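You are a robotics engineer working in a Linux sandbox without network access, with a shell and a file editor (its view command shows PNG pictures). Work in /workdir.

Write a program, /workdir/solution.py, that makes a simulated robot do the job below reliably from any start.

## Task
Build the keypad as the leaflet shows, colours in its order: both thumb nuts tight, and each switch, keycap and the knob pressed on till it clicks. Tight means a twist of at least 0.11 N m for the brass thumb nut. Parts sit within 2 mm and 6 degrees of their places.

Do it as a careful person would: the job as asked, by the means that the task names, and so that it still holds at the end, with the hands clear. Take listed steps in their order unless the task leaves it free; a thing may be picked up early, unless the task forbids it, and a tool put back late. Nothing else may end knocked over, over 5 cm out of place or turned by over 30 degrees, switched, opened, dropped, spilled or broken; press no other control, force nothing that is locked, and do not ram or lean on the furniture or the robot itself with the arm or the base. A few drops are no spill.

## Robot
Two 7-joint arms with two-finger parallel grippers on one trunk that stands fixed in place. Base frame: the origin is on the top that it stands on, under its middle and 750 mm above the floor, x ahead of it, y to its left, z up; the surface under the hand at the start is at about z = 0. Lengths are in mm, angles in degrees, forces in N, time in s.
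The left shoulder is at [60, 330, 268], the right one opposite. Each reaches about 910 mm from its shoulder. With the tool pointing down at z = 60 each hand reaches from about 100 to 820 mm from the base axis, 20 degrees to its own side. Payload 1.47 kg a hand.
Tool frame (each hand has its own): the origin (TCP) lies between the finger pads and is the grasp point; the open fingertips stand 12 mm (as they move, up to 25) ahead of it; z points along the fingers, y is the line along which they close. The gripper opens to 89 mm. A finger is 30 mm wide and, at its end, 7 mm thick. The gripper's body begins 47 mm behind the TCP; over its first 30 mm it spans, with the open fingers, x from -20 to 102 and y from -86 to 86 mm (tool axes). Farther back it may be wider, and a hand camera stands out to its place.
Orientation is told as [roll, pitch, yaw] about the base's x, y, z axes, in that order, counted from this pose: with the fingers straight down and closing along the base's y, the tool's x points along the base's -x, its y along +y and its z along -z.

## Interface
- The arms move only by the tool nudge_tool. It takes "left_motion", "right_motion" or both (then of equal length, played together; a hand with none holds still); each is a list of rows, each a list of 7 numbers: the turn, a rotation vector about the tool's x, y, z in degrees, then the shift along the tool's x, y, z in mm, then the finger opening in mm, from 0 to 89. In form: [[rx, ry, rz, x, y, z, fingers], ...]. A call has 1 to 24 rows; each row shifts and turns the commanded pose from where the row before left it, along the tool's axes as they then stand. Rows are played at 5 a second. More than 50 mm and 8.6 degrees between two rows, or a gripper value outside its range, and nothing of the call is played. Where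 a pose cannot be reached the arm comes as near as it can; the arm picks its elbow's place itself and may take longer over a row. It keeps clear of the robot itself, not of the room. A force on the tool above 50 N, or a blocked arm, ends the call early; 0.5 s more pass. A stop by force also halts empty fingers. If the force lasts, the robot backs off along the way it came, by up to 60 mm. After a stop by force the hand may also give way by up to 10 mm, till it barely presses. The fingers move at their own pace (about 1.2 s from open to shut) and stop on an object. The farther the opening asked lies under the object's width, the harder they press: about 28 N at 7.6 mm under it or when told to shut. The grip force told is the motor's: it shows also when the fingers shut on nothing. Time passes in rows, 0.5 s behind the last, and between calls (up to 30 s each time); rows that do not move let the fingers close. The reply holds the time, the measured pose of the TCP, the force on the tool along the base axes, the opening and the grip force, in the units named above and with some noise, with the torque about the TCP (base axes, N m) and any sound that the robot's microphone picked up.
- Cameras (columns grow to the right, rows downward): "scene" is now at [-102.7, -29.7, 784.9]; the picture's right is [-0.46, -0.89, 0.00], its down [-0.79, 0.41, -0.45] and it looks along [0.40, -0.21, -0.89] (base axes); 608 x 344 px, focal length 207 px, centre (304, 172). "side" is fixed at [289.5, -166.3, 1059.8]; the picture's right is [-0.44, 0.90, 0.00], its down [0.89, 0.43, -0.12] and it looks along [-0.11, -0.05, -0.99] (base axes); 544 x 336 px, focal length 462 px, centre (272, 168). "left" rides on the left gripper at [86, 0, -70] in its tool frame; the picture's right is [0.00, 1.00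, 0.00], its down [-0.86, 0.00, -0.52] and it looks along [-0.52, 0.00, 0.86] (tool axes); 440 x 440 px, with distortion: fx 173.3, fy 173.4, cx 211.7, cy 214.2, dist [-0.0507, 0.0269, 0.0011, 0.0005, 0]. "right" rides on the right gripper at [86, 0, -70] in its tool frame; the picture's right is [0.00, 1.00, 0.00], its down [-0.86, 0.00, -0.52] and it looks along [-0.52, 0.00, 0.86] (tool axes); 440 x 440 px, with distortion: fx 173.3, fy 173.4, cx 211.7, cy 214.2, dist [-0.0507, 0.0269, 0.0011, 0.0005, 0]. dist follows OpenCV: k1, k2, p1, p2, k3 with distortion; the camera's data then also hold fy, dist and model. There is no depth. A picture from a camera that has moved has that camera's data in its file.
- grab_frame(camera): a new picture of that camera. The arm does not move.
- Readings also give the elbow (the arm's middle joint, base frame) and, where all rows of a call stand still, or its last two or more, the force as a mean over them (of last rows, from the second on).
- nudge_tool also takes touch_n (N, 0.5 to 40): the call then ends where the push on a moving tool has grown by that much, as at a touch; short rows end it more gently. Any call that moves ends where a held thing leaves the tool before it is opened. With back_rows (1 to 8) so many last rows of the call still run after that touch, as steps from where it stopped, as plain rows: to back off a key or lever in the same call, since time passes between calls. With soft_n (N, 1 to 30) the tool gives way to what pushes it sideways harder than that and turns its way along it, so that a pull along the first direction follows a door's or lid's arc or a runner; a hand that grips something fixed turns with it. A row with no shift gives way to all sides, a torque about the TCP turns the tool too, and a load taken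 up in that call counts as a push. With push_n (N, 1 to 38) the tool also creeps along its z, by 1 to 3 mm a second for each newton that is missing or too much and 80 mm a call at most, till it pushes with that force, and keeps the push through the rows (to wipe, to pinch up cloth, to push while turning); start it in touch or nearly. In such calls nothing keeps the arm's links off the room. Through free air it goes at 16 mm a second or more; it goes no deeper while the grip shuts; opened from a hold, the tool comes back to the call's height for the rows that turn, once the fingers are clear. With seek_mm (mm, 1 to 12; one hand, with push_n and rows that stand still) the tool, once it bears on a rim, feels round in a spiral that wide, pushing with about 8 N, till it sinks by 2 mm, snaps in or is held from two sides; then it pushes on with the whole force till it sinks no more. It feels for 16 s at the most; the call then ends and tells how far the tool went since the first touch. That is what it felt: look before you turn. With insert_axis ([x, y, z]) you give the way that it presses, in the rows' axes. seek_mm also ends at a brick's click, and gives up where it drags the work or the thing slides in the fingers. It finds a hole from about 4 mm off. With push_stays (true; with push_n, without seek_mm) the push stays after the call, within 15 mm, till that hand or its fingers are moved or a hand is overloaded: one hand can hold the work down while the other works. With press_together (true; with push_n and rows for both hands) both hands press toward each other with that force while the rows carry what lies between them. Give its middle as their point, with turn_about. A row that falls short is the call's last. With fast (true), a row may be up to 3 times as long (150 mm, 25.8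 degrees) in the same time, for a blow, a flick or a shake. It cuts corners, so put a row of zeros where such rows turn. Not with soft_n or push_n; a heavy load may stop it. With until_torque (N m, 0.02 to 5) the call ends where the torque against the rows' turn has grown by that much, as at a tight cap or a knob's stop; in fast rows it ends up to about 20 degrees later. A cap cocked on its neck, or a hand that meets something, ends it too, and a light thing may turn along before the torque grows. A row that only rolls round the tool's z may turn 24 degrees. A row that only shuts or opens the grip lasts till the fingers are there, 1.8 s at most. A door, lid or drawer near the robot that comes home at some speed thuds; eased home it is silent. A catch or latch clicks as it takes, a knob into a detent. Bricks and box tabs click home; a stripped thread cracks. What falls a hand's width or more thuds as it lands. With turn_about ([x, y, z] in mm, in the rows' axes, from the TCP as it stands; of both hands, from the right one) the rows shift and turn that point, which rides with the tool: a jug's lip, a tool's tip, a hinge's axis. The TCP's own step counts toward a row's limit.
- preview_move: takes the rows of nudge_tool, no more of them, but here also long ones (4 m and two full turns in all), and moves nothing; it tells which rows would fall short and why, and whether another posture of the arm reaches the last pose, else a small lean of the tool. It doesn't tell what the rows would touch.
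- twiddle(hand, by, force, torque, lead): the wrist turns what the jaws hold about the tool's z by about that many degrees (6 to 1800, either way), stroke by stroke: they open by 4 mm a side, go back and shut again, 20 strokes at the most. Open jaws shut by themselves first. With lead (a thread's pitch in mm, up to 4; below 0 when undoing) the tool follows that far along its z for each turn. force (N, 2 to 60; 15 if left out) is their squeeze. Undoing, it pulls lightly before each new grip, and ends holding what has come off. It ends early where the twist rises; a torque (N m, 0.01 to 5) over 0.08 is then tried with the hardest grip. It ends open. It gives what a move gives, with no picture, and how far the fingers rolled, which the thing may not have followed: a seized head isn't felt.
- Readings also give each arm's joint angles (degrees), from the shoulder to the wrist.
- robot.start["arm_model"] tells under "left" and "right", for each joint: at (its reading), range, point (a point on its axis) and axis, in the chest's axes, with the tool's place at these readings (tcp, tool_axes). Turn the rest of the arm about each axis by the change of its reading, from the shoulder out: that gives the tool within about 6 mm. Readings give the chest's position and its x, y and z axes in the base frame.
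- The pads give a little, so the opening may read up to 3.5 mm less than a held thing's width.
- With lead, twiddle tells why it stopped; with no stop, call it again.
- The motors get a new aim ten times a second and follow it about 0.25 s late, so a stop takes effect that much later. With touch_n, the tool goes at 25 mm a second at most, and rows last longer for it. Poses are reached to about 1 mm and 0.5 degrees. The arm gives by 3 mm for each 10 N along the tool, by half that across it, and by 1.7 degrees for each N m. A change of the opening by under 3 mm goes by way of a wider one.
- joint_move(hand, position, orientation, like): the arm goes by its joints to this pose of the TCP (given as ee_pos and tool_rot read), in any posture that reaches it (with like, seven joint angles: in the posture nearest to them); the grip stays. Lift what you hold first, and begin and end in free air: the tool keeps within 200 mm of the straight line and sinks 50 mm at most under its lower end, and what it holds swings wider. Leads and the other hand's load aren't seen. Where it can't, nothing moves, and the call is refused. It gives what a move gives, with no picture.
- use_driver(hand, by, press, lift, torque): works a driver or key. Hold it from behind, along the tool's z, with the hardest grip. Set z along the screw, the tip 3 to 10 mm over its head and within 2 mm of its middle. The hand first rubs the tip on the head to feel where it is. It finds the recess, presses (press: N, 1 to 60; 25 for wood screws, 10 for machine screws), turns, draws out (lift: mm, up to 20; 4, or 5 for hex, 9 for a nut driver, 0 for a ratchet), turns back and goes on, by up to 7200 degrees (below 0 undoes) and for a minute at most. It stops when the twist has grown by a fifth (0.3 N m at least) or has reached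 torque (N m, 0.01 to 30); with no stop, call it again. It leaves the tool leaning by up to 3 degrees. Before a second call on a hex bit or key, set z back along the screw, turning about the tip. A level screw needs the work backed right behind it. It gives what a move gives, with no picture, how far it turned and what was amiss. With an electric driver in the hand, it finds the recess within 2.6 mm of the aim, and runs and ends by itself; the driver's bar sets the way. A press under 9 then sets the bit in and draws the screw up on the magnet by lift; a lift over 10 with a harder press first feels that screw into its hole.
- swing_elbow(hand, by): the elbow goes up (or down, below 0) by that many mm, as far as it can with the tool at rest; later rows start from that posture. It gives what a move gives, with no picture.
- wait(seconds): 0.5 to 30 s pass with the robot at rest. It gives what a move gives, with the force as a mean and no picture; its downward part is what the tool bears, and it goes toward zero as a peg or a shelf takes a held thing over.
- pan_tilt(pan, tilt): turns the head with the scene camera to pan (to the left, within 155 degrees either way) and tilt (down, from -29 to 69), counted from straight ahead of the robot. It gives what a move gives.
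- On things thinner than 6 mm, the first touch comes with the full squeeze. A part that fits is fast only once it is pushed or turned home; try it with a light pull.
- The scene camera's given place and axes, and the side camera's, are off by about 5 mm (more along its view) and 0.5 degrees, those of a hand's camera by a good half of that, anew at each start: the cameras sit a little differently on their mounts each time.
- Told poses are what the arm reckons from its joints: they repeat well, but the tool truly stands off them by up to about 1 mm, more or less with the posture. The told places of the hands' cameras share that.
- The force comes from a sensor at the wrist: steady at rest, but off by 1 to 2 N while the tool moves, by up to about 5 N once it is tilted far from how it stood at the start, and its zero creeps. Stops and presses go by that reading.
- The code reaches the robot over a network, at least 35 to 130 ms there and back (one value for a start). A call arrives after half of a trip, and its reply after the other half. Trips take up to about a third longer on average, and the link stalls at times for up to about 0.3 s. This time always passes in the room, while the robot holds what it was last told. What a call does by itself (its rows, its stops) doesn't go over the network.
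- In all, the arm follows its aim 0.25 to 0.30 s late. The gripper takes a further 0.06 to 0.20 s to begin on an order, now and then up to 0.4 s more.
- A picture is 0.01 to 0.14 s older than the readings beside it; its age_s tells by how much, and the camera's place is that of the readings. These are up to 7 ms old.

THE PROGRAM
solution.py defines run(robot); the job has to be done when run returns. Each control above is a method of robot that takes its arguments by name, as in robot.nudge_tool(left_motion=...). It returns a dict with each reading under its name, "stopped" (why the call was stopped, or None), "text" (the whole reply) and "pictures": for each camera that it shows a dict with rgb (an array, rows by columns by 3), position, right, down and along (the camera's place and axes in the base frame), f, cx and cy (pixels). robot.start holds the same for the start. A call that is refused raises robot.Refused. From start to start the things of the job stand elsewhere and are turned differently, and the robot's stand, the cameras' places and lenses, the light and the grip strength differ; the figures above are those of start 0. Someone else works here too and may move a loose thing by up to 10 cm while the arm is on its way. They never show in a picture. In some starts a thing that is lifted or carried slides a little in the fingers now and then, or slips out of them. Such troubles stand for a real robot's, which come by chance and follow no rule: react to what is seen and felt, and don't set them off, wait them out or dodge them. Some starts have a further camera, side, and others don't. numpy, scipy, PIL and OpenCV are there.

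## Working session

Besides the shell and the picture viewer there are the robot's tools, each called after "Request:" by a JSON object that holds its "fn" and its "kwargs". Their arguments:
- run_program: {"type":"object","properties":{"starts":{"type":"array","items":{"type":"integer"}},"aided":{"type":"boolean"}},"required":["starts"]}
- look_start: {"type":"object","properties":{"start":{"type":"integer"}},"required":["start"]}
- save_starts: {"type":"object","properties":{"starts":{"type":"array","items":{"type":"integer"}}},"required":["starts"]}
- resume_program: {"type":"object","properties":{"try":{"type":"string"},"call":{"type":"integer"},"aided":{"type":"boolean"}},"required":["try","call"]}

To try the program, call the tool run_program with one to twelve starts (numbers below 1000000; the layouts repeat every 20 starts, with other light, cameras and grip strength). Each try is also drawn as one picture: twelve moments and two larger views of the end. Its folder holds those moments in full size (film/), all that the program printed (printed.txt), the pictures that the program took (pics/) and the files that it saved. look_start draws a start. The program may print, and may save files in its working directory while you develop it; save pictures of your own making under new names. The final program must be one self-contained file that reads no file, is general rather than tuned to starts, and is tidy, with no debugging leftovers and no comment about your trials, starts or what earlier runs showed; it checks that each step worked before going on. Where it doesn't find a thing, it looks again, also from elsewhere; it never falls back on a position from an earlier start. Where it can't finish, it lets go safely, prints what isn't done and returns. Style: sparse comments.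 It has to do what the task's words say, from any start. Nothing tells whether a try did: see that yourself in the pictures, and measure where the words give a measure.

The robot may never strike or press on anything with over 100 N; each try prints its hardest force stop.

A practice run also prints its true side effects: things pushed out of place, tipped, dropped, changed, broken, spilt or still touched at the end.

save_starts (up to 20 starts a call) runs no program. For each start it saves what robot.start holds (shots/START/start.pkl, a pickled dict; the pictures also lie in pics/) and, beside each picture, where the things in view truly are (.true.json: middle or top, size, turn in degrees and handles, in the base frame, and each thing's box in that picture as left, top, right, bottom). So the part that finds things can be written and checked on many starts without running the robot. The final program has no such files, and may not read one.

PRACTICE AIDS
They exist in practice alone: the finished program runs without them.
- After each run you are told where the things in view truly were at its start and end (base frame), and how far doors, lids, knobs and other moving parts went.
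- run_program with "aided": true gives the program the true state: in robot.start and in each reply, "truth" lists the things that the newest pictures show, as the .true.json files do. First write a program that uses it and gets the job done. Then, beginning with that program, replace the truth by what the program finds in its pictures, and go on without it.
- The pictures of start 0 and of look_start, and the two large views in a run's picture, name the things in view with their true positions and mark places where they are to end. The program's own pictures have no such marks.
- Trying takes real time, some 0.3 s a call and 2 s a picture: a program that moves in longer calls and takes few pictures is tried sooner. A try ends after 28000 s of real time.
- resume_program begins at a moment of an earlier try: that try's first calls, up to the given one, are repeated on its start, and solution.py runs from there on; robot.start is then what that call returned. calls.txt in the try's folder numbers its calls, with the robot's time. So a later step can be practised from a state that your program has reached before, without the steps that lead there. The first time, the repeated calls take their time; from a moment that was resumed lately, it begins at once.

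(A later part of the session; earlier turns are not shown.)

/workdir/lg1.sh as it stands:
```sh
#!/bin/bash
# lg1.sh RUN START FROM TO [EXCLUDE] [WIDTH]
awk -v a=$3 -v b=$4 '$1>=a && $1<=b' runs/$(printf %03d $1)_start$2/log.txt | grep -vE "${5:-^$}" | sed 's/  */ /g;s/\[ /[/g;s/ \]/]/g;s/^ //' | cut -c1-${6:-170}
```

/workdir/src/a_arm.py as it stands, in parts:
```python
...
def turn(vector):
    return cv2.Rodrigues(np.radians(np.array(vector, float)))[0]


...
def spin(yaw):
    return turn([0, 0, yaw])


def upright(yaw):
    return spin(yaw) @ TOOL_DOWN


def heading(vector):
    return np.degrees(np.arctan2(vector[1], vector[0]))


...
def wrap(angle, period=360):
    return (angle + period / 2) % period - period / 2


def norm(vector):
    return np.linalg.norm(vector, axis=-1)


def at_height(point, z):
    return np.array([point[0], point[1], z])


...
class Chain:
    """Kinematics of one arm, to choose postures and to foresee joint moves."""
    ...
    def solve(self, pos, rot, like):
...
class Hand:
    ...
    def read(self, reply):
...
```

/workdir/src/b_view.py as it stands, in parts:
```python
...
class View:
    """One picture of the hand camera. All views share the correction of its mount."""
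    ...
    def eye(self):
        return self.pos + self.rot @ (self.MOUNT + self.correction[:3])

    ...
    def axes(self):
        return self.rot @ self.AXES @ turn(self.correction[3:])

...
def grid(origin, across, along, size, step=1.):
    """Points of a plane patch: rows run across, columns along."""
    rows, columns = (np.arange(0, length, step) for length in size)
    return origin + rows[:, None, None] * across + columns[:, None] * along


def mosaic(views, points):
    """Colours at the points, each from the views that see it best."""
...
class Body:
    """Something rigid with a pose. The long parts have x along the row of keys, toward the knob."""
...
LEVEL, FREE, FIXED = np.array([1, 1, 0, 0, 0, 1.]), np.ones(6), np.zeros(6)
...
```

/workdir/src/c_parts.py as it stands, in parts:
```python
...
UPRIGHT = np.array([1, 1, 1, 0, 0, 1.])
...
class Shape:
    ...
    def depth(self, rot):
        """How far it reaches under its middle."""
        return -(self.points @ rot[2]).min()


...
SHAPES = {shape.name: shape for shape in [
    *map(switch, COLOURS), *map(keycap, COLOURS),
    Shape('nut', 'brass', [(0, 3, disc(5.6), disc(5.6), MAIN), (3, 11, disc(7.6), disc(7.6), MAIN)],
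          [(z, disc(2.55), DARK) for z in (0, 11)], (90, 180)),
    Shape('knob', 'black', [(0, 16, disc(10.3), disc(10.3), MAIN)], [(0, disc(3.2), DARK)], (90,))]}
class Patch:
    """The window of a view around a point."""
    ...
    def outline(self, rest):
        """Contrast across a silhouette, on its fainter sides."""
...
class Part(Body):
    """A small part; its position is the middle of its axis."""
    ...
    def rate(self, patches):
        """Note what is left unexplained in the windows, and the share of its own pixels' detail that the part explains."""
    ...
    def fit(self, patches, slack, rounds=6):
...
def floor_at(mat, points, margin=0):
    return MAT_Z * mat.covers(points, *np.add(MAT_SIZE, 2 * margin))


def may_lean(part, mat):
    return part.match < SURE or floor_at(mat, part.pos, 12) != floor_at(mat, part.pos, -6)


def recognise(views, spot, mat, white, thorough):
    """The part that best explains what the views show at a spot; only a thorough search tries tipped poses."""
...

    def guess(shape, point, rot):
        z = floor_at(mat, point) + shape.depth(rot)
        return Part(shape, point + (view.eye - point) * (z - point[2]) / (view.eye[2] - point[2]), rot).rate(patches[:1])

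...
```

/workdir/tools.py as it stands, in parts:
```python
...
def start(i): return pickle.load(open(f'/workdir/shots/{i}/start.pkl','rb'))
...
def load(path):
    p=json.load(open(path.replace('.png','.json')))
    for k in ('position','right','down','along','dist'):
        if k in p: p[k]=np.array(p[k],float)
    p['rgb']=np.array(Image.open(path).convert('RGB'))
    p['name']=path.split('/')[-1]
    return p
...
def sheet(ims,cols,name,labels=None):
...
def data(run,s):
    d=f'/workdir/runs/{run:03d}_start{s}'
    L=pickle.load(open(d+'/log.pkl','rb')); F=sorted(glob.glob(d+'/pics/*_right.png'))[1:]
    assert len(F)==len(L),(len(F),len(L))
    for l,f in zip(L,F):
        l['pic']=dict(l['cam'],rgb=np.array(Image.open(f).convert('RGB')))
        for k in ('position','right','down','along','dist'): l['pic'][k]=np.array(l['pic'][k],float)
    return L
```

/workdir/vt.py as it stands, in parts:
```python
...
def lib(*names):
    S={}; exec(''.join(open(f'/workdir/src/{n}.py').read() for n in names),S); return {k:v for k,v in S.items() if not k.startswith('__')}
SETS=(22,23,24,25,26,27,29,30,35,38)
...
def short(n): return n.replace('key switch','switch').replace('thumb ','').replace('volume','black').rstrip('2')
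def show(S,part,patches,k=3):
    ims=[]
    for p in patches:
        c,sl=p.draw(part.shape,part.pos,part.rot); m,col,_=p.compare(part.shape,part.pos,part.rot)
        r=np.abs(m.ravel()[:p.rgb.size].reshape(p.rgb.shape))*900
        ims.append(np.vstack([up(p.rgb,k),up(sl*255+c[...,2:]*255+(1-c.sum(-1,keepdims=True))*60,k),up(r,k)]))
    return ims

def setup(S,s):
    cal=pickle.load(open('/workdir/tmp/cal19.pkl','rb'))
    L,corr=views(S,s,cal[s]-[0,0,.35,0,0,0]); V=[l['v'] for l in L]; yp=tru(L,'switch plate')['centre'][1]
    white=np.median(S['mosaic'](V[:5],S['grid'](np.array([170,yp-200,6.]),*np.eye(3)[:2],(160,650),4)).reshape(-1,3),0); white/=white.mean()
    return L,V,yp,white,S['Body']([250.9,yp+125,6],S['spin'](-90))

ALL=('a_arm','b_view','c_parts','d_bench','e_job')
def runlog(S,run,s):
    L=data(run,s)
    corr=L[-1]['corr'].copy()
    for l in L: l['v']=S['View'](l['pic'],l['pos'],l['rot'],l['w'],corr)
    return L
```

```bash
cd /workdir; ./lg1.sh 22 19 955 1010 'settle|push' 200; echo; ./lg1.sh 22 19 650 665 'settle|push' 200; echo; ./lg1.sh 22 4 640 800 'settle|push|keypad|hold' 200
```

```text
958 #643 inspect 0.53 white keycap 1 white keycap [309.73 -540.93 12.] tilt 0 m 0.86 e 0.55 err [0.73 -0.93 0.] 0.2 0
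958 #643 plan 0.15 [-6. 0. 23.1] (17.6, np.int64(29)) flip True yaw -5.83
963 #646 confirm False white keycap [309.73 -540.93 12.] tilt 0 m 0.73 e 0.55 err [0.73 -0.93 0.] 0.2 0
963 #646 TROUBLE the white keycap it has moved
963 #646 RECOVER
966 #649 inspect 0.44 white keycap 1 white keycap [309.67 -540.91 12.] tilt 0 m 0.84 e 0.57 err [0.67 -0.91 0.] 0.4 0
966 #649 plan 0.08 [-6. -0. 23.1] (17.6, np.int64(29)) flip True yaw -5.6
969 #651 confirm False white keycap [309.67 -540.91 12.] tilt 0 m 0.71 e 0.57 err [0.67 -0.91 0.] 0.4 0
969 #651 TROUBLE the white keycap it has moved
969 #651 RECOVER
972 #654 inspect 0.51 white keycap 1 white keycap [309.46 -540.92 12.] tilt 0 m 0.84 e 0.57 err [0.46 -0.92 0.] -0.1 0
972 #654 plan 0.11 [-6. -0. 23.1] (17.6, np.int64(29)) flip True yaw -6.13
975 #656 confirm False white keycap [309.42 -540.99 12.] tilt 0 m 0.7 e 0.57 err [0.42 -0.99 0.] 0.5 0
975 #656 TROUBLE the white keycap it has moved
975 #656 RECOVER
976 #657 end

657 #435 inspect 3.4 purple switch 2 purple switch [228.25 -563.99 15.66] tilt 18 m 0.42 e 0.19 err [1.25 0.01 1.66] -0.0 0
657 #435 plan 0.18 [-0. -0. 22.11] (np.float64(15.0), np.float64(27.0)) flip True yaw -16.18
664 #438 confirm True purple switch [227.34 -564.25 13.24] tilt 3 m 0.65 e 0.19 err [0.34 -0.25 -0.76] -0.3 0

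640 #398 inspect 0.45 blue keycap 1 blue keycap [296.88 -443.66 12.] tilt 0 m 0.82 e 0.33 err [-1.12 1.34 0.] 1.1 0
648 #403 inspect 4.25 blue keycap 2 blue keycap [265.09 63.38 7.08] tilt 75 m 0.53 e 0.19 err [-32.91 508.38 -4.92] -15.7 0
696 #444 search 26.9 (array([251.03086485, -284.80253958, 6.]), 600, 130) 111 [('white keycap', np.float64(0.07), 217, -713), ('white switch', np.float64(0.08), 233, -727), ('purple keycap', np.float6
722 #446 inspect 0.44 blue keycap 1 blue keycap [297.41 -443.79 12.] tilt 0 m 0.85 e 0.35 err [-0.59 1.21 0.] 0.3 0
733 #453 inspect 4.42 blue keycap 2 blue switch [263.83 62.5 7.89] tilt 25 m 0.42 e 0.23 err [-2.17 -2.5 0.89] 3.1 137
733 #453 plan 0.11 [6. -0. 24.01] (np.float64(15.0), np.float64(27.0)) flip True yaw 85.15
740 #456 confirm True blue switch [263.67 62.82 7.48] tilt 29 m 0.42 e 0.23 err [-2.33 -2.18 0.48] 3.3 137
745 #460 took 15.6
745 #460 set down
753 #465 release [248.5 6.9 34.9] [-0.1 0.2 0.1] [260.06 0.28 13.99] 0.09
762 #473 inspect 2.68 blue switch 2 blue switch [268.11 -5.11 13.63] tilt 74 m 0.75 e 0.36 err [-1.89 -1.11 -0.37] 6.7 76
762 #473 plan 0.05 [0. -0. 22.5] (np.float64(15.0), np.float64(27.0)) flip True yaw -38.07
772 #477 confirm True blue switch [268.25 -5.08 14.33] tilt 75 m 0.74 e 0.36 err [-1.75 -1.08 0.33] 4.9 76
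778 #481 took 15.6
778 #481 set down
778 #481 REFUSED joint_move {'position': [230, -17, 86], 'orientation': [0, 59, -60], 'like': [138, -80, -98, 133, 143, -33, 117]} it found no way there; nothing moved
778 #481 REFUSED joint_move {'position': [247, -9, 98], 'orientation': [36, 8, -50], 'like': [4, -14, 65, 150, 170, -1, 135]} it found no way there; nothing moved
791 #486 * nudge_tool {'touch_n': 3} [230.1, -17.4, 32.2] [0.0, -0.3, 0.1] stopped in row 5 : touch
791 #486 release [230.1 -17.4 32.2] [0. -0.3 0.1] [220.29 -0.32 20.83] 0.1
798 #491 inspect 0.34 blue switch 1 blue switch [221.27 -1.05 13.6] tilt 0 m 0.79 e 0.23 err [-1.73 -1.05 -0.4] -0.2 0
798 #491 plan 0.33 [-6. -0. 24.95] (13.5, np.float64(26.0)) flip True yaw 29.77
```

```bash
cd /workdir; cat > t10.py <<'E'
from vt import *
S=lib(*ALL); globals().update(S)
L=runlog(S,22,19); mat=Body([250.9,-285,6],spin(-90))
idx=[i for i,l in enumerate(L) if 955<l['clock']<965]
print([(i,L[i]['tag'],L[i]['pos']) for i in idx])
a,b=L[idx[-2]]['v'],L[idx[-1]]['v']
p=Part(SHAPES['white keycap'],[309.73,-540.93,12],spin(-5.83))
pa,pb=Patch(a,p.pos,mat),Patch(b,p.pos,mat)
al=Part(p.shape,p.pos,p.rot).fit([pb],LEVEL); print(al.pos,al.match,al.yaw, pb.shown)
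print([t for t in L[idx[-1]]['truth'] if 'white keycap' in t['name']])
ims=show(S,p,[pa,pb],4)+show(S,al,[pb],4)
idx=[i for i,l in enumerate(L) if 650<l['clock']<665]
print([(i,L[i]['tag'],L[i]['pos']) for i in idx])
V=[L[i]['v'] for i in idx]
t=[t for t in L[idx[-1]]['truth'] if 'purple key s' in t['name']][0]; print(t)
p=Part(SHAPES['purple switch'],[227,-564,13.6],spin(t['yaw']))
P=[Patch(v,p.pos,mat) for v in V]; p.fit(P[:2],UPRIGHT); print(p.pos,p.match,p.cost)
ims+=show(S,p,P,4)
sheet(ims,6,'a')
E
python3 t10.py
```

```text
[(103, '/inspect', array([ 352.1, -615.1,   89.7])), (104, '/take', array([ 303.2, -540. ,   80.1]))]
[ 309.67 -541.09   12.  ] 0.2462254788228685 -3.501684134395677 1.0
[{'name': 'white keycap', 'centre': [309.0, -540.0, 12.0], 'size': [18.0, 18.0, 12.0], 'yaw': -96.0, 'tilt': 0, 'foot_top_z': [6.0, 18.0]}]
[(75, '/inspect', array([ 226.7, -477. ,   89.6])), (76, '/inspect', array([ 229.2, -564. ,   75.1])), (77, '/take', array([ 209.7, -565.9,   80. ]))]
{'name': 'purple key switch', 'centre': [227.0, -564.0, 14.0], 'size': [16.0, 16.0, 15.0], 'yaw': -108.0, 'tilt': 0, 'foot_top_z': [6.0, 21.0]}
[ 227.24 -564.27   13.63] 0.654106461350641 5.1387860722366705
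```

View /workdir/tmp/a.png

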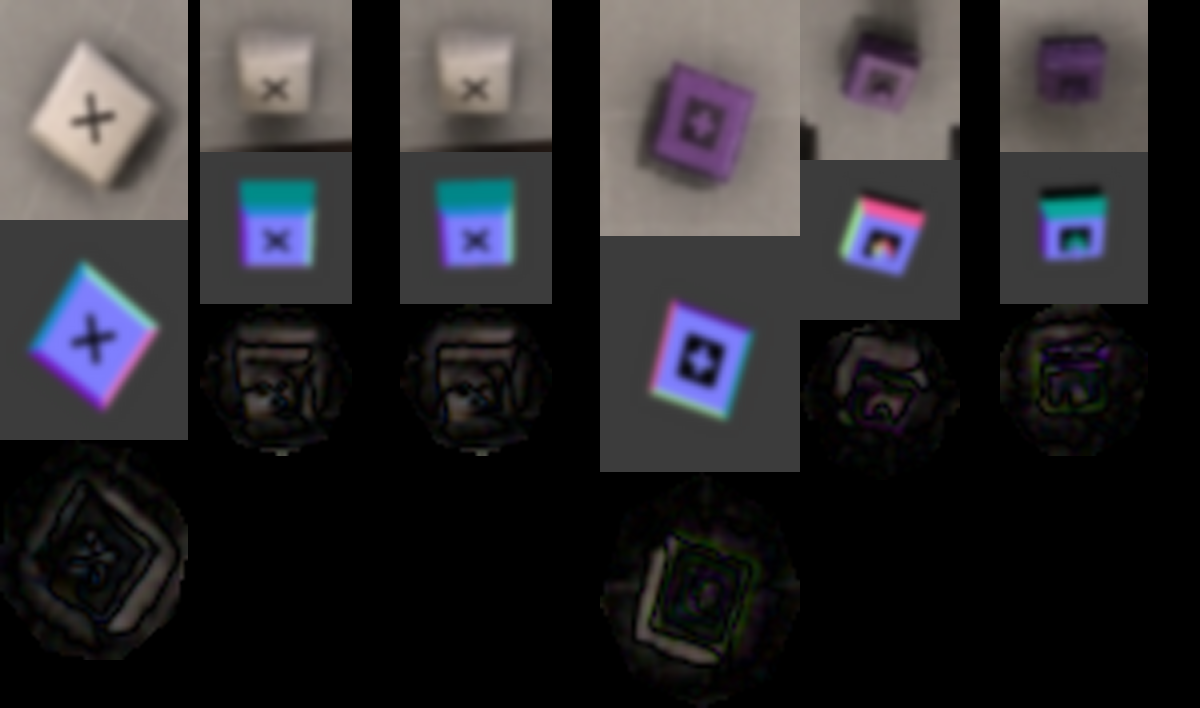

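```bash
cd /workdir; cat > t11.py <<'E'
from vt import *
S=lib(*ALL); globals().update(S)
def go(run,s,t0,t1,my,name):
    L=runlog(S,run,s); mat=Body([250.9,my,6],spin(-90))
    idx=[i for i,l in enumerate(L) if t0<l['clock']<t1 and l['tag'].endswith('inspect')]
    V=[L[i]['v'] for i in idx]
    t=[t for t in L[idx[-1]]['truth'] if short(t['name'])==name][0]; print(t, [v.pos for v in V])
    white=np.median(mosaic([l['v'] for l in L[:5]],grid(np.array([170,my-320,6.]),*np.eye(3)[:2],(160,640),4)),(0,1)); white/=white.mean()
    ims=[]
    for d in ([0,0],[2,0],[-2,2]):
        spot=np.array([*np.add(t['centre'][:2],d),11.])
        p=recognise(V,spot,mat,white,True); print(p.shape.name,p.pos,p.tilt,p.match,p.cost,p.edge)
        if d==[0,0]: ims+=show(S,p,[Patch(v,spot,mat) for v in V],4)
    return ims
ims=go(22,19,648,658,-285,'purple switch')+go(22,4,641,649,-285,'blue switch')+go(22,4,724,734,-285,'blue switch')
sheet(ims,6,'a')
E
python3 t11.py
```

```text
{'name': 'purple key switch', 'centre': [227.0, -564.0, 14.0], 'size': [16.0, 16.0, 15.0], 'yaw': -108.0, 'tilt': 0, 'foot_top_z': [6.0, 21.0]} [array([ 226.7, -477. ,   89.6]), array([ 229.2, -564. ,   75.1])]
purple switch [ 227.27 -564.22   13.6 ] 0.0 0.6591256613666434 5.05501712841726 0.1848757
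purple switch [ 228.25 -563.99   15.66] 17.506685301674683 0.4220714090380383 6.67893256738706 0.19067033
purple switch [ 228.35 -563.96   15.73] 19.78879001635285 0.40703973646955127 6.524702586492213 0.18574998
{'name': 'blue key switch', 'centre': [266.0, 65.0, 7.0], 'size': [16.0, 16.0, 15.0], 'yaw': -8.0, 'tilt': 137, 'foot_top_z': [-4.0, 18.0]} [array([339. , 103.1,  89.6]), array([266.2,  63.3,  75.1])]
blue switch [264.48  62.3   11.88] 19.556851093448092 0.36157962759164863 8.306635528556113 0.26529428
blue keycap [265.02  63.39   6.89] 75.51583159890643 0.5260862710393533 6.468642746643312 0.18326274
blue switch [264.55  63.81   7.07] 132.57915397035362 0.5531898697535241 5.81333581447738 0.21184051
{'name': 'blue key switch', 'centre': [266.0, 65.0, 7.0], 'size': [16.0, 16.0, 15.0], 'yaw': -8.0, 'tilt': 137, 'foot_top_z': [-4.0, 18.0]} [array([307.3, 134.6,  89.6]), array([267.3,  63.7,  74.8])]
blue switch [264.02  62.32   8.81] 22.394190557594634 0.41039486577312767 8.36639942086243 0.24954581
blue keycap [264.8   63.24   8.4 ] 76.98382437381291 0.38199015051517493 8.63259692156107 0.16453436
blue switch [264.89  63.97   6.46] 130.68115204531364 0.6489119452010806 5.358974180202513 0.26982674
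```

View /workdir/tmp/a.png

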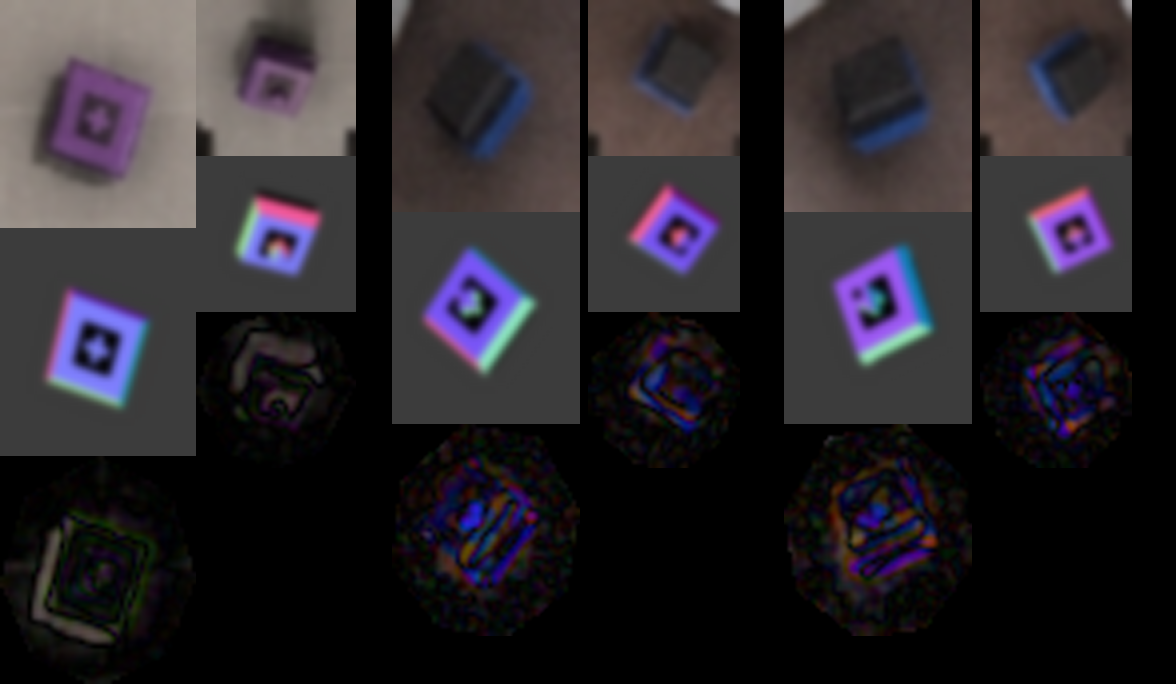

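```bash
cd /workdir; cat t7.py; echo; cat t8.py | head -40; python3 - <<'E'
from tools import *
L=data(19,23); print([(l['tag'],l['pos'].round().tolist()) for l in L][-14:])
E
```

```text
from vt import *
S=lib(*ALL); globals().update(S)
ims=[]
for run,s in ((21,19),(21,5),(20,2),(20,0)):
    L=runlog(S,run,s)
    V=[l['v'] for l in L if l['tag'].endswith('measure')][:3]
    t=[t for l in L for t in l['truth'] if t['name']=='circuit board'][0]
    b=Body(np.array(t['centre'])-[0,0,9],spin(t['yaw']),BOARD_EDGES,greenness)
    fit_edges([b],V,(8,5,3,2,1.5),FREE); print(s,b.pos,b.yaw,b.tilt,b.match)
    P=grid(b.at(-110,-24,0),b.rot[:,1],b.rot[:,0],(48,220),1/7)
    im=mosaic(V,P).copy()
    for x in HOLES: cv2.circle(im,(int((x+110)*7),24*7),2,(255,0,0),-1); cv2.circle(im,(int((x+110)*7),int((24+11.7)*7)),2,(255,0,0),-1)
    ims.append(im*1.3)
sheet(ims,1,'a')

from vt import *
S=lib(*ALL); globals().update(S)
ims=[]
for run,s in ((21,19),(21,5),(21,9),(21,18),(21,11),(20,2),(20,0)):
    L=runlog(S,run,s)
    l=[l for l in L if l['held']][0]; p,r,_=l['held']
    E=np.vstack([BOARD_EDGES,BOARD_PRINT])
    c=Body(l['pos']+l['rot']@p,l['rot']@r,E,greenness); p0,r0=c.pos,c.rot
    fit_edges([c],[l['v']],(5,3,2,1.5),.1*np.array([1,1,1,1,0,1])); v=l['v']
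    pts,pix,nr,_=c.trace(v,2); P=c.pos+pts@c.rot.T
    m=np.sum((pix-v.project(P))*nr,1)/v.sharpness(P)
    sgn=np.sign(np.sum((v.project(P+c.rot[:,1])-v.project(P))*nr,1))
    g={'+21':pts[:,1]>20.9,'-21':pts[:,1]<-20.9,'pad+':abs(pts[:,1]-13.1)<.01,'pad-':abs(pts[:,1]-10.3)<.01,'chip+':abs(pts[:,1]+8.9)<.01,'chip-':abs(pts[:,1]+17.7)<.01}
    print(s,(c.pos-p0)@r0,turn_of(r0.T@c.rot),round(c.match,2),c.pos)
    if len(ims)<3: ims.append(mosaic([v],grid(c.at(-70,-26,0),c.rot[:,1],c.rot[:,0],(52,140),1/7))*1.3)
sheet(ims,1,'a')
[('circuit board|C', [239.0, -60.0, 90.0]), ('blue key switch|A', [290.0, 78.0, 84.0]), ('blue key switch|B', [280.0, 167.0, 72.0]), ('blue key switch|C', [320.0, 167.0, 91.0]), ('green keycap|A', [179.0, 37.0, 85.0]), ('green keycap|B', [269.0, 37.0, 72.0]), ('red key switch|A', [260.0, 35.0, 85.0]), ('red key switch|B', [300.0, 116.0, 72.0]), ('yellow key switch|A', [245.0, -305.0, 85.0]), ('yellow key switch|B', [259.0, -395.0, 72.0]), ('white keycap|A', [318.0, -354.0, 85.0]), ('white keycap|B', [308.0, -445.0, 72.0]), ('green key switch|A', [206.0, -372.0, 85.0]), ('green key switch|B', [178.0, -459.0, 72.0])]
```

```bash
cd /workdir; cat > mkcases.py <<'E'
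from vt import *
S=lib(*ALL); globals().update(S)
C=[]
def pack(l,corr): return (l['pic'],l['pos'],l['rot'],l['w'],corr)
for s in SETS:
    L,V,yp,white,mat=setup(S,s)
    for i,l in enumerate(L):
        if l['tag'].endswith('|A') and not any(k in l['tag'] for k in('board','plate','case')):
            n=l['tag'][:-2]; G=[m for m in L[i:i+3] if m['tag'][:-2]==n]
            ts=[[t for t in m['truth'] if t['name']==n] for m in G]
            if not all(ts): continue
            t=min(ts[0],key=lambda t:norm(np.array(t['centre'][:2])-l['v'].pos[:2]))
            if min(norm(np.subtract(u['centre'],t['centre'])) for u in ts[-1])>1.5: continue
            C.append(dict(id=(19,s),views=[pack(m,m['v'].correction) for m in G[:2]],t=t,my=yp+125,white=white))
for s,my in ((2,-185),(4,-285),(16,-185),(19,-285)):
    L=runlog(S,22,s)
    white=np.median(mosaic([l['v'] for l in L[:5]],grid(np.array([170,my-320,6.]),*np.eye(3)[:2],(160,640),4)),(0,1)); white/=white.mean()
    for i,l in enumerate(L[:-1]):
        m=L[i+1]
        if l['tag'].endswith('inspect') and l['pos'][2]>85 and (m['tag'].endswith('take') or m['tag'].endswith('inspect') and m['pos'][2]<80):
            T=[t for t in l['truth'] if t['size'][0]<50 and norm(np.array(t['centre'][:2])-m['pos'][:2])<45]
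            if not T: continue
            t=min(T,key=lambda t:norm(np.array(t['centre'][:2])-m['pos'][:2]))
            if not any(u['name']==t['name'] and norm(np.subtract(u['centre'],t['centre']))<1.5 for u in m['truth']): continue
            C.append(dict(id=(22,s,round(l['clock'])),views=[pack(x,x['v'].correction) for x in (l,m)],t=t,my=my,white=white))
pickle.dump(C,open('tmp/cases.pkl','wb')); print(len(C),[(c['id'],short(c['t']['name']),c['t']['tilt']) for c in C if c['t']['tilt']>8])
E
python3 mkcases.py
cat > t12.py <<'E'
import os; os.environ['OMP_NUM_THREADS']=os.environ['OPENBLAS_NUM_THREADS']='1'
from vt import *
import sys, multiprocessing as mp
cv2.setNumThreads(1)
S=lib(*ALL); globals().update(S)
C=pickle.load(open('tmp/cases.pkl','rb'))
def one(a):
    i,k=a; c=C[i]; t=c['t']; V=[View(*v) for v in c['views']]; mat=Body([250.9,c['my'],6],spin(-90))
    d=np.random.default_rng(i*10+k).normal(size=2)*2
    t0=time.process_time(); p=recognise(V,np.array([*np.add(t['centre'][:2],d),11.]),mat,c['white'],True); dt=time.process_time()-t0
    tilt=t['tilt']; e=norm((p.pos-t['centre'])[:2])
    te=abs(p.tilt-tilt)
    if 'nut' in t['name']: te=min(te,abs(180-p.tilt-tilt)) if tilt>20 else te
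    ok=p.shape.name==short(t['name']) and te<14 and e<3
    return ok,dt,(c['id'],short(t['name']),tilt,'->',p.shape.name,round(p.tilt),round(float(e),1),round(float(p.match),2),round(float(p.cost),2))
jobs=[(i,k) for i,c in enumerate(C) for k in range(int(sys.argv[1]) if c['t']['tilt']>8 else int(sys.argv[2]))]
with mp.Pool(2) as P: R=P.map(one,jobs,1)
for ok,dt,m in R:
    if not ok: print(*m)
print(sum(r[0] for r in R),len(R),'time',np.mean([r[1] for r in R]),max(r[1] for r in R))
E
time python3 t12.py 3 1
```

```text
113 [((19, 23), 'blue switch', 105), ((19, 24), 'blue switch', 137), ((19, 25), 'brass nut', 90), ((19, 26), 'white switch', 105), ((19, 27), 'brass nut', 43), ((19, 35), 'green keycap', 24), ((19, 35), 'yellow keycap', 23), ((19, 38), 'green keycap', 24), ((22, 4, 645), 'blue switch', 137), ((22, 4, 730), 'blue switch', 137), ((22, 4, 759), 'blue switch', 76), ((22, 16, 669), 'yellow keycap', 23), ((22, 16, 768), 'yellow keycap', 23), ((22, 16, 846), 'yellow keycap', 23), ((22, 16, 923), 'yellow keycap', 23)]
(19, 23) blue switch 105 -> blue switch 0 7.2 0.24 19.11
(19, 23) blue switch 105 -> blue switch 0 7.2 0.23 19.65
(19, 23) green switch 0 -> green keycap 17 0.6 0.35 7.6
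(19, 24) blue switch 137 -> blue switch 0 5.5 0.15 12.0
(19, 24) blue switch 137 -> blue switch 0 5.7 0.13 11.89
(19, 25) brass nut 90 -> brass nut 159 1.5 0.25 15.68
(19, 25) brass nut 90 -> brass nut 160 1.5 0.25 12.23
(19, 25) brass nut 90 -> brass nut 0 1.7 0.09 19.19
(19, 26) white switch 105 -> white keycap 49 6.8 0.65 5.3
(19, 26) white switch 105 -> white keycap 86 9.6 0.61 9.32
(19, 27) yellow keycap 0 -> yellow switch 21 1.0 0.33 14.21
(19, 35) green keycap 24 -> green switch 95 7.9 0.44 15.93
(22, 2, 191) brass nut 0 -> white keycap 99 8.5 0.62 1.26
(22, 2, 330) brass nut 0 -> white switch 79 5.4 0.06 2.09
(22, 2, 462) green switch 0 -> white keycap 92 6.6 0.35 0.95
(22, 2, 495) red switch 0 -> white keycap 86 8.8 0.79 3.75
(22, 2, 526) yellow switch 0 -> yellow keycap 93 3.1 0.42 12.29
(22, 2, 557) blue switch 0 -> white keycap 95 15.3 0.36 2.13
(22, 2, 568) blue switch 0 -> white keycap 0 0.9 0.41 10.43
(22, 2, 578) blue switch 0 -> red keycap 78 12.8 0.49 13.49
(22, 2, 669) white switch 0 -> white keycap 98 11.4 0.34 0.68
(22, 2, 680) white switch 0 -> white keycap 90 5.3 -0.12 2.31
(22, 2, 689) white switch 0 -> white keycap 82 10.5 0.24 1.08
(22, 2, 700) purple switch 0 -> white keycap 99 10.8 -0.07 0.51
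(22, 2, 732) green keycap 0 -> black knob 117 23.3 0.44 1.8
(22, 2, 766) red keycap 0 -> white switch 87 4.4 0.24 2.89
(22, 2, 807) yellow keycap 0 -> white keycap 88 13.7 0.63 7.65
(22, 2, 849) blue keycap 0 -> white switch 127 6.5 0.4 9.36
(22, 4, 645) blue switch 137 -> blue switch 0 4.1 0.2 10.8
(22, 4, 645) blue switch 137 -> blue keycap 103 2.1 0.29 9.26
(22, 4, 730) blue switch 137 -> blue switch 18 3.4 0.41 9.28
(22, 4, 1109) purple keycap 0 -> purple switch 91 11.1 0.36 9.85
(22, 4, 1183) purple switch 0 -> purple keycap 0 2.0 0.33 12.42
(22, 4, 1196) purple switch 0 -> purple keycap 0 1.6 0.34 11.15
109 143 time 1.3158958690349656 3.6516330440000004
real	1m35.430s
user	3m8.741s
sys	0m0.371s
```

```bash
cd /workdir; ls runs/022_start2/pics | tail -3; ls runs/022_start2/pics | wc -l
sed -i "s|F=sorted(glob.glob(d+'/pics/\*_right.png'))\[1:\]|F=sorted(glob.glob(d+'/pics/*_right.png'),key=lambda f:int(f.split('/')[-1].split('_')[0]))[1:]|" tools.py; grep -n "F=sorted" tools.py
sed -i "s/            if not T: continue/            if not T or s==4 and l['clock']>1150: continue/" mkcases.py; python3 mkcases.py | cut -c1-10
python3 - <<'E'
import re
p='/workdir/src/c_parts.py'; s=open(p).read()
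a=s.index("    def guess(shape, point, rot):")
s=s[:a]+'''    def guess(shape, point, rot, seen):
        z = floor_at(mat, point) + shape.depth(rot)
        return Part(shape, point + (view.eye - point) * (z - point[2]) / (view.eye[2] - point[2]), rot).rate(seen)

    def doubt(part):
        foot = part.pos[2] - part.shape.depth(part.rot)
        hover = min(abs(foot - floor_at(mat, part.pos, margin)) for margin in (-6, 4))
        return part.cost * (1 + .08 * (part.tilt > 1) + .1 * np.clip(hover - 1.2, 0, 2))

    def best(parts, count):
        return sorted(parts, key=doubt)[:count]

    def around(point, step):
        return [point + [x, y, 0] for x, y in product((-step, 0, step), repeat=2)]

    def resting(shape, tilt, centre):
        """The best fit of a shape that lies with about that tilt."""
        yaws = range(0, 360, 20) if tilt % 180 else range(0, 1 if shape.round else 90, 15)
        rots = [spin(yaw) @ turn([0, tilt, 0]) for yaw in yaws]
        seeds = [guess(shape, point, rot, patches[:1]) for i, point in enumerate(around(centre, 4)) for rot in rots[i % 2::2] or rots]
        seeds = best([seed.rate(patches[:2]) for seed in best(seeds, 12)], 3)
        seed, = best([seed.fit(patches[:2], LEVEL, 3) for seed in seeds], 1)
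        return seed.fit(patches, FREE if tilt else UPRIGHT, 9)

    finds = []
    for shape in shapes:
        seed, = best([guess(shape, point, spin(20), patches[:1]) for point in around(spot, 4)], 1)
        seed, = best([guess(shape, seed.pos, spin(yaw), patches[:1]) for yaw in range(0, 1 if shape.round else 90, 15)], 1)
        finds.append(seed.fit(patches[:1], LEVEL).fit(patches, UPRIGHT if len(patches) > 1 else LEVEL))
    if thorough and may_lean(best(finds, 1)[0], mat):
        tries = [resting(shape, tilt, spot) for shape in shapes for tilt in (0, 25, *shape.rests)]
        finds += [part for part in tries if not .1 < part.tilt < 12]
    part, = best(finds, 1)
    part.edge = np.mean([patch.outline(rest) for patch, rest in zip(patches, part.rests)])
    return part
'''
open(p,'w').write(s)
E
time python3 t12.py 3 1
```

```text
996_right.png
998_right.json
998_right.png
570
67:    L=pickle.load(open(d+'/log.pkl','rb')); F=sorted(glob.glob(d+'/pics/*_right.png'),key=lambda f:int(f.split('/')[-1].split('_')[0]))[1:]
111 [((19,
(19, 26) white switch 105 -> white keycap 52 6.5 0.65 5.21
140 141 time 2.6632916808936185 9.907722984000003
real	3m10.157s
user	6m16.263s
sys	0m0.488s
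```

```bash
cd /workdir; ./lg1.sh 22 2 550 700 'settle|push|keypad|hold' 170 | head -50; cat > t13.py <<'E'
from vt import *
S=lib(*ALL); globals().update(S)
st=start(0); ch=Chain(st['arm_model']['right'],np.array(st['chest position']),np.array(st['chest axes']))
print(ch.low,ch.high)
L=pickle.load(open('runs/022_start2/log.pkl','rb'))
for l in L:
    if 660<l['clock']<700: print(l['tag'],l['pos'],round(heading(l['rot'][:,1])-90),l['q'])
E
python3 t13.py; grep -n -A3 '^41[2-6]\b' runs/022_start2/calls.txt | cut -c1-200 | head -12
```

```text
552 #330 release [293.7 -165.2 58.4] [0.5 0.7 0.4] [293.58 -159.3 33.21] 0.32
555 #333 == the blue switch
557 #335 inspect 0.47 blue switch 1 blue switch [234.87 -105.76 13.6] tilt 0 m 0.81 e 0.27 err [-0.13 -0.76 -0.4] -0.3 0
557 #335 plan 0.26 [-6. -0. 24.95] (13.5, np.float64(26.0)) flip True yaw 39.69
562 #338 confirm True blue switch [234.88 -105.71 13.6] tilt 0 m 0.76 e 0.27 err [-0.12 -0.71 -0.4] -0.5 0
565 #340 * nudge_tool {'touch_n': 4} [230.4, -109.2, 41.0] [0.0, -0.5, 1.2] stopped in row 5 : touch
566 #341 TROUBLE the blue switch the fingers met something
566 #341 RECOVER
568 #344 inspect 0.44 blue switch 1 blue switch [234.76 -105.48 13.6] tilt 0 m 0.79 e 0.25 err [-0.24 -0.48 -0.4] 0.2 0
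568 #344 plan 0.33 [-6. 0. 24.95] (13.5, np.float64(26.0)) flip True yaw -49.78
571 #346 confirm True blue switch [234.77 -105.47 13.6] tilt 0 m 0.78 e 0.25 err [-0.23 -0.47 -0.4] -0.1 0
574 #348 * nudge_tool {'touch_n': 4} [231.1, -100.7, 41.0] [-0.2, 0.0, 1.0] stopped in row 5 : touch
575 #349 TROUBLE the blue switch the fingers met something
575 #349 RECOVER
578 #352 inspect 0.47 blue switch 1 blue switch [235.02 -105.39 13.6] tilt 0 m 0.83 e 0.24 err [0.02 -0.39 -0.4] -0.3 0
578 #352 plan 0.32 [-6. 0. 24.95] (13.5, np.float64(26.0)) flip True yaw -50.26
580 #354 confirm True blue switch [235.09 -105.4 13.6] tilt 0 m 0.79 e 0.24 err [0.09 -0.4 -0.4] -0.0 0
583 #356 * nudge_tool {'touch_n': 4} [231.5, -100.7, 40.9] [-0.2, -0.4, 1.1] stopped in row 5 : touch
584 #357 TROUBLE the blue switch the fingers met something
584 #357 RECOVER
585 #358 == the white switch
587 #360 inspect 0.73 white switch 1 None [344.59 -140.51 7.47]
593 #363 inspect 0.75 black knob 1 black knob [325.68 -505.48 14.] tilt 0 m 0.82 e 0.1
595 #365 inspect 0.5 white keycap 1 white keycap [308.9 -440.17 12.] tilt 0 m 0.84 e 0.55 err [-0.1 -0.17 0.] 0.5 0
597 #367 inspect 0.62 white keycap 1 None [287.3 -526.72 9.69]
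599 #369 inspect 0.65 white keycap 1 None [258.99 -526.75 9.37]
600 #371 inspect 0.9 white keycap 1 None [223.04 -527.71 10.06]
642 #409 search 27.56 (array([250.64062989, -184.2903853 , 6.]), 600, 130) 95 [('white keycap', np.float64(0.08), 62, 0), ('white switch', np.float64(0.05), 67, 282), ('w
669 #411 inspect 0.65 white switch 1 white switch [110.23 -113.7 7.6] tilt 0 m 0.86 e 1.79 err [0.23 0.3 -0.4] 0.0 0
669 #411 plan 0.42 [-6. 0. 24.95] (13.5, np.float64(26.0)) flip True yaw -238.98
672 #413 confirm True white switch [110.19 -113.58 7.6] tilt 0 m 0.83 e 1.79 err [0.19 0.42 -0.4] 0.1 0
676 #416 TROUBLE the white switch the fingers met something
676 #416 RECOVER
680 #419 inspect 0.68 white switch 1 white switch [110.38 -113.65 7.6] tilt 0 m 0.89 e 1.61 err [0.38 0.35 -0.4] 0.3 0
680 #419 plan 0.41 [-6. -0. 24.95] (13.5, np.float64(26.0)) flip True yaw 31.25
682 #421 confirm True white switch [110.38 -113.65 7.6] tilt 0 m 0.86 e 1.61 err [0.38 0.35 -0.4] 0.3 0
686 #424 TROUBLE the white switch the fingers met something
686 #424 RECOVER
689 #427 inspect 0.61 white switch 1 white switch [110.15 -113.68 7.6] tilt 0 m 0.9 e 1.69 err [0.15 0.32 -0.4] 0.4 0
689 #427 plan 0.45 [-6. -0. 24.95] (13.5, np.float64(26.0)) flip True yaw 31.4
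692 #429 confirm True white switch [110.15 -113.68 7.6] tilt 0 m 0.88 e 1.69 err [0.15 0.32 -0.4] 0.4 0
696 #432 TROUBLE the white switch the fingers met something
696 #432 RECOVER
696 #433 == the purple switch
700 #435 inspect 0.61 purple switch 1 purple switch [231.09 -455.27 13.6] tilt 0 m 0.8 e 0.15 err [0.09 -0.27 -0.4] -0.6 0
700 #435 plan 0.38 [6. 0. 24.95] (13.5, np.float64(26.0)) flip True yaw -72.59
[-175. -116. -175.   -3. -175.  -95. -175.] [175. 118. 175. 181. 175. 178. 175.]
/inspect [  66.8 -188.    89.9] -120 [ 111.   -21.7  -17.6  163.1  169.7  -38.2 -137.1]
/take [ 113.1 -119.    77.9] -239 [135.8  -6.5 -55.9 149.2 170.4 -34.6 -33.1]
/inspect [ 184.8 -156.5   89.7] -30 [106.9  -9.3 -47.5 149.5 168.6 -37.2  99.1]
/take [ 105.1 -116.5   78.1] 32 [146.7  -8.3 -63.3 149.2 167.1 -35.   62.7]
/inspect [ 185.3 -156.7   90.2] -30 [100.1  -8.1 -41.8 149.2 171.  -37.2  95.7]
/take [ 105.4 -116.7   77.8] 32 [145.3  -8.  -62.3 149.2 167.7 -34.9  61.7]
412:412 672.5 s joint_move
413:413 672.5 s grab_frame
414:414 673.8 s nudge_tool
415:415 674.8 s nudge_tool
416:416 675.8 s nudge_tool
417-417 676.6 s nudge_tool
418-418 679.7 s joint_move
419-419 679.7 s grab_frame
```

```bash
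cd /workdir; cat > t14.py <<'E'
from vt import *
S=lib(*ALL); globals().update(S)
st=start(0); ch=Chain(st['arm_model']['right'],np.array(st['chest position']),np.array(st['chest axes']))
print(ch.axes[0])
for b in (77,0):
  for r in (150,190,205,220,235,250,280):
    out=[]
    for z in (80,33):
        pos=at_height(ch.shoulder,z)+spin(b)@[r,0,0]; rot=upright(b-45)
        roll=wrap(b+90-heading(rot[:,1])+30)
        for like in ([b,-15,0,145,155,-40,roll],[b-50,10,50,145,155,-40,roll]):
            q=ch.solve(pos,rot,np.array(like,float)); out.append(None if q is None else np.int32(q[:5].round()).tolist())
    print(b,r,*out)
E
python3 t14.py
```

```text
[0. 0. 1.]
77 150 [102, -18, -19, 162, 170] [102, -18, -19, 162, 170] [113, -8, -31, 163, 170] [-36, 14, 125, 165, 152]
77 190 [114, -11, -33, 154, 170] [-35, 19, 124, 156, 154] [-4, 4, 85, 156, 170] [-5, 4, 85, 156, 170]
77 205 [125, -8, -43, 151, 170] [-32, 15, 119, 153, 157] [23, 5, 58, 153, 170] [17, 6, 64, 153, 168]
77 220 [141, -7, -59, 148, 170] [-31, 9, 114, 149, 166] [39, 7, 42, 150, 170] [22, 9, 61, 150, 162]
77 235 [163, -6, -82, 145, 170] [-17, 6, 98, 145, 170] [48, 8, 32, 147, 170] [27, 12, 58, 148, 158]
77 250 [7, 6, 74, 142, 170] [7, 6, 74, 142, 170] [54, 10, 27, 143, 170] [30, 14, 55, 145, 156]
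77 280 [38, 9, 43, 136, 170] [22, 13, 62, 137, 162] [60, 14, 20, 137, 170] [36, 19, 50, 139, 152]
0 150 [25, -18, -19, 162, 170] [25, -18, -19, 162, 170] [36, -8, -31, 163, 170] [-113, 14, 125, 165, 152]
0 190 [37, -11, -33, 154, 170] [-112, 19, 124, 156, 154] [-81, 4, 85, 156, 170] [-82, 4, 85, 156, 170]
0 205 [48, -8, -43, 151, 170] [-109, 15, 119, 153, 157] [-54, 5, 58, 153, 170] [-60, 6, 64, 153, 168]
0 220 [64, -7, -59, 148, 170] [-108, 9, 114, 149, 166] [-38, 7, 42, 150, 170] [-55, 9, 61, 150, 162]
0 235 [86, -6, -82, 145, 170] [-94, 6, 98, 145, 170] [-29, 8, 32, 147, 170] [-50, 12, 58, 148, 158]
0 250 [-70, 6, 74, 142, 170] [-70, 6, 74, 142, 170] [-23, 10, 27, 143, 170] [-47, 14, 55, 145, 156]
0 280 [-39, 9, 43, 136, 170] [-55, 13, 62, 137, 162] [-17, 14, 20, 137, 170] [-41, 19, 50, 139, 152]
```

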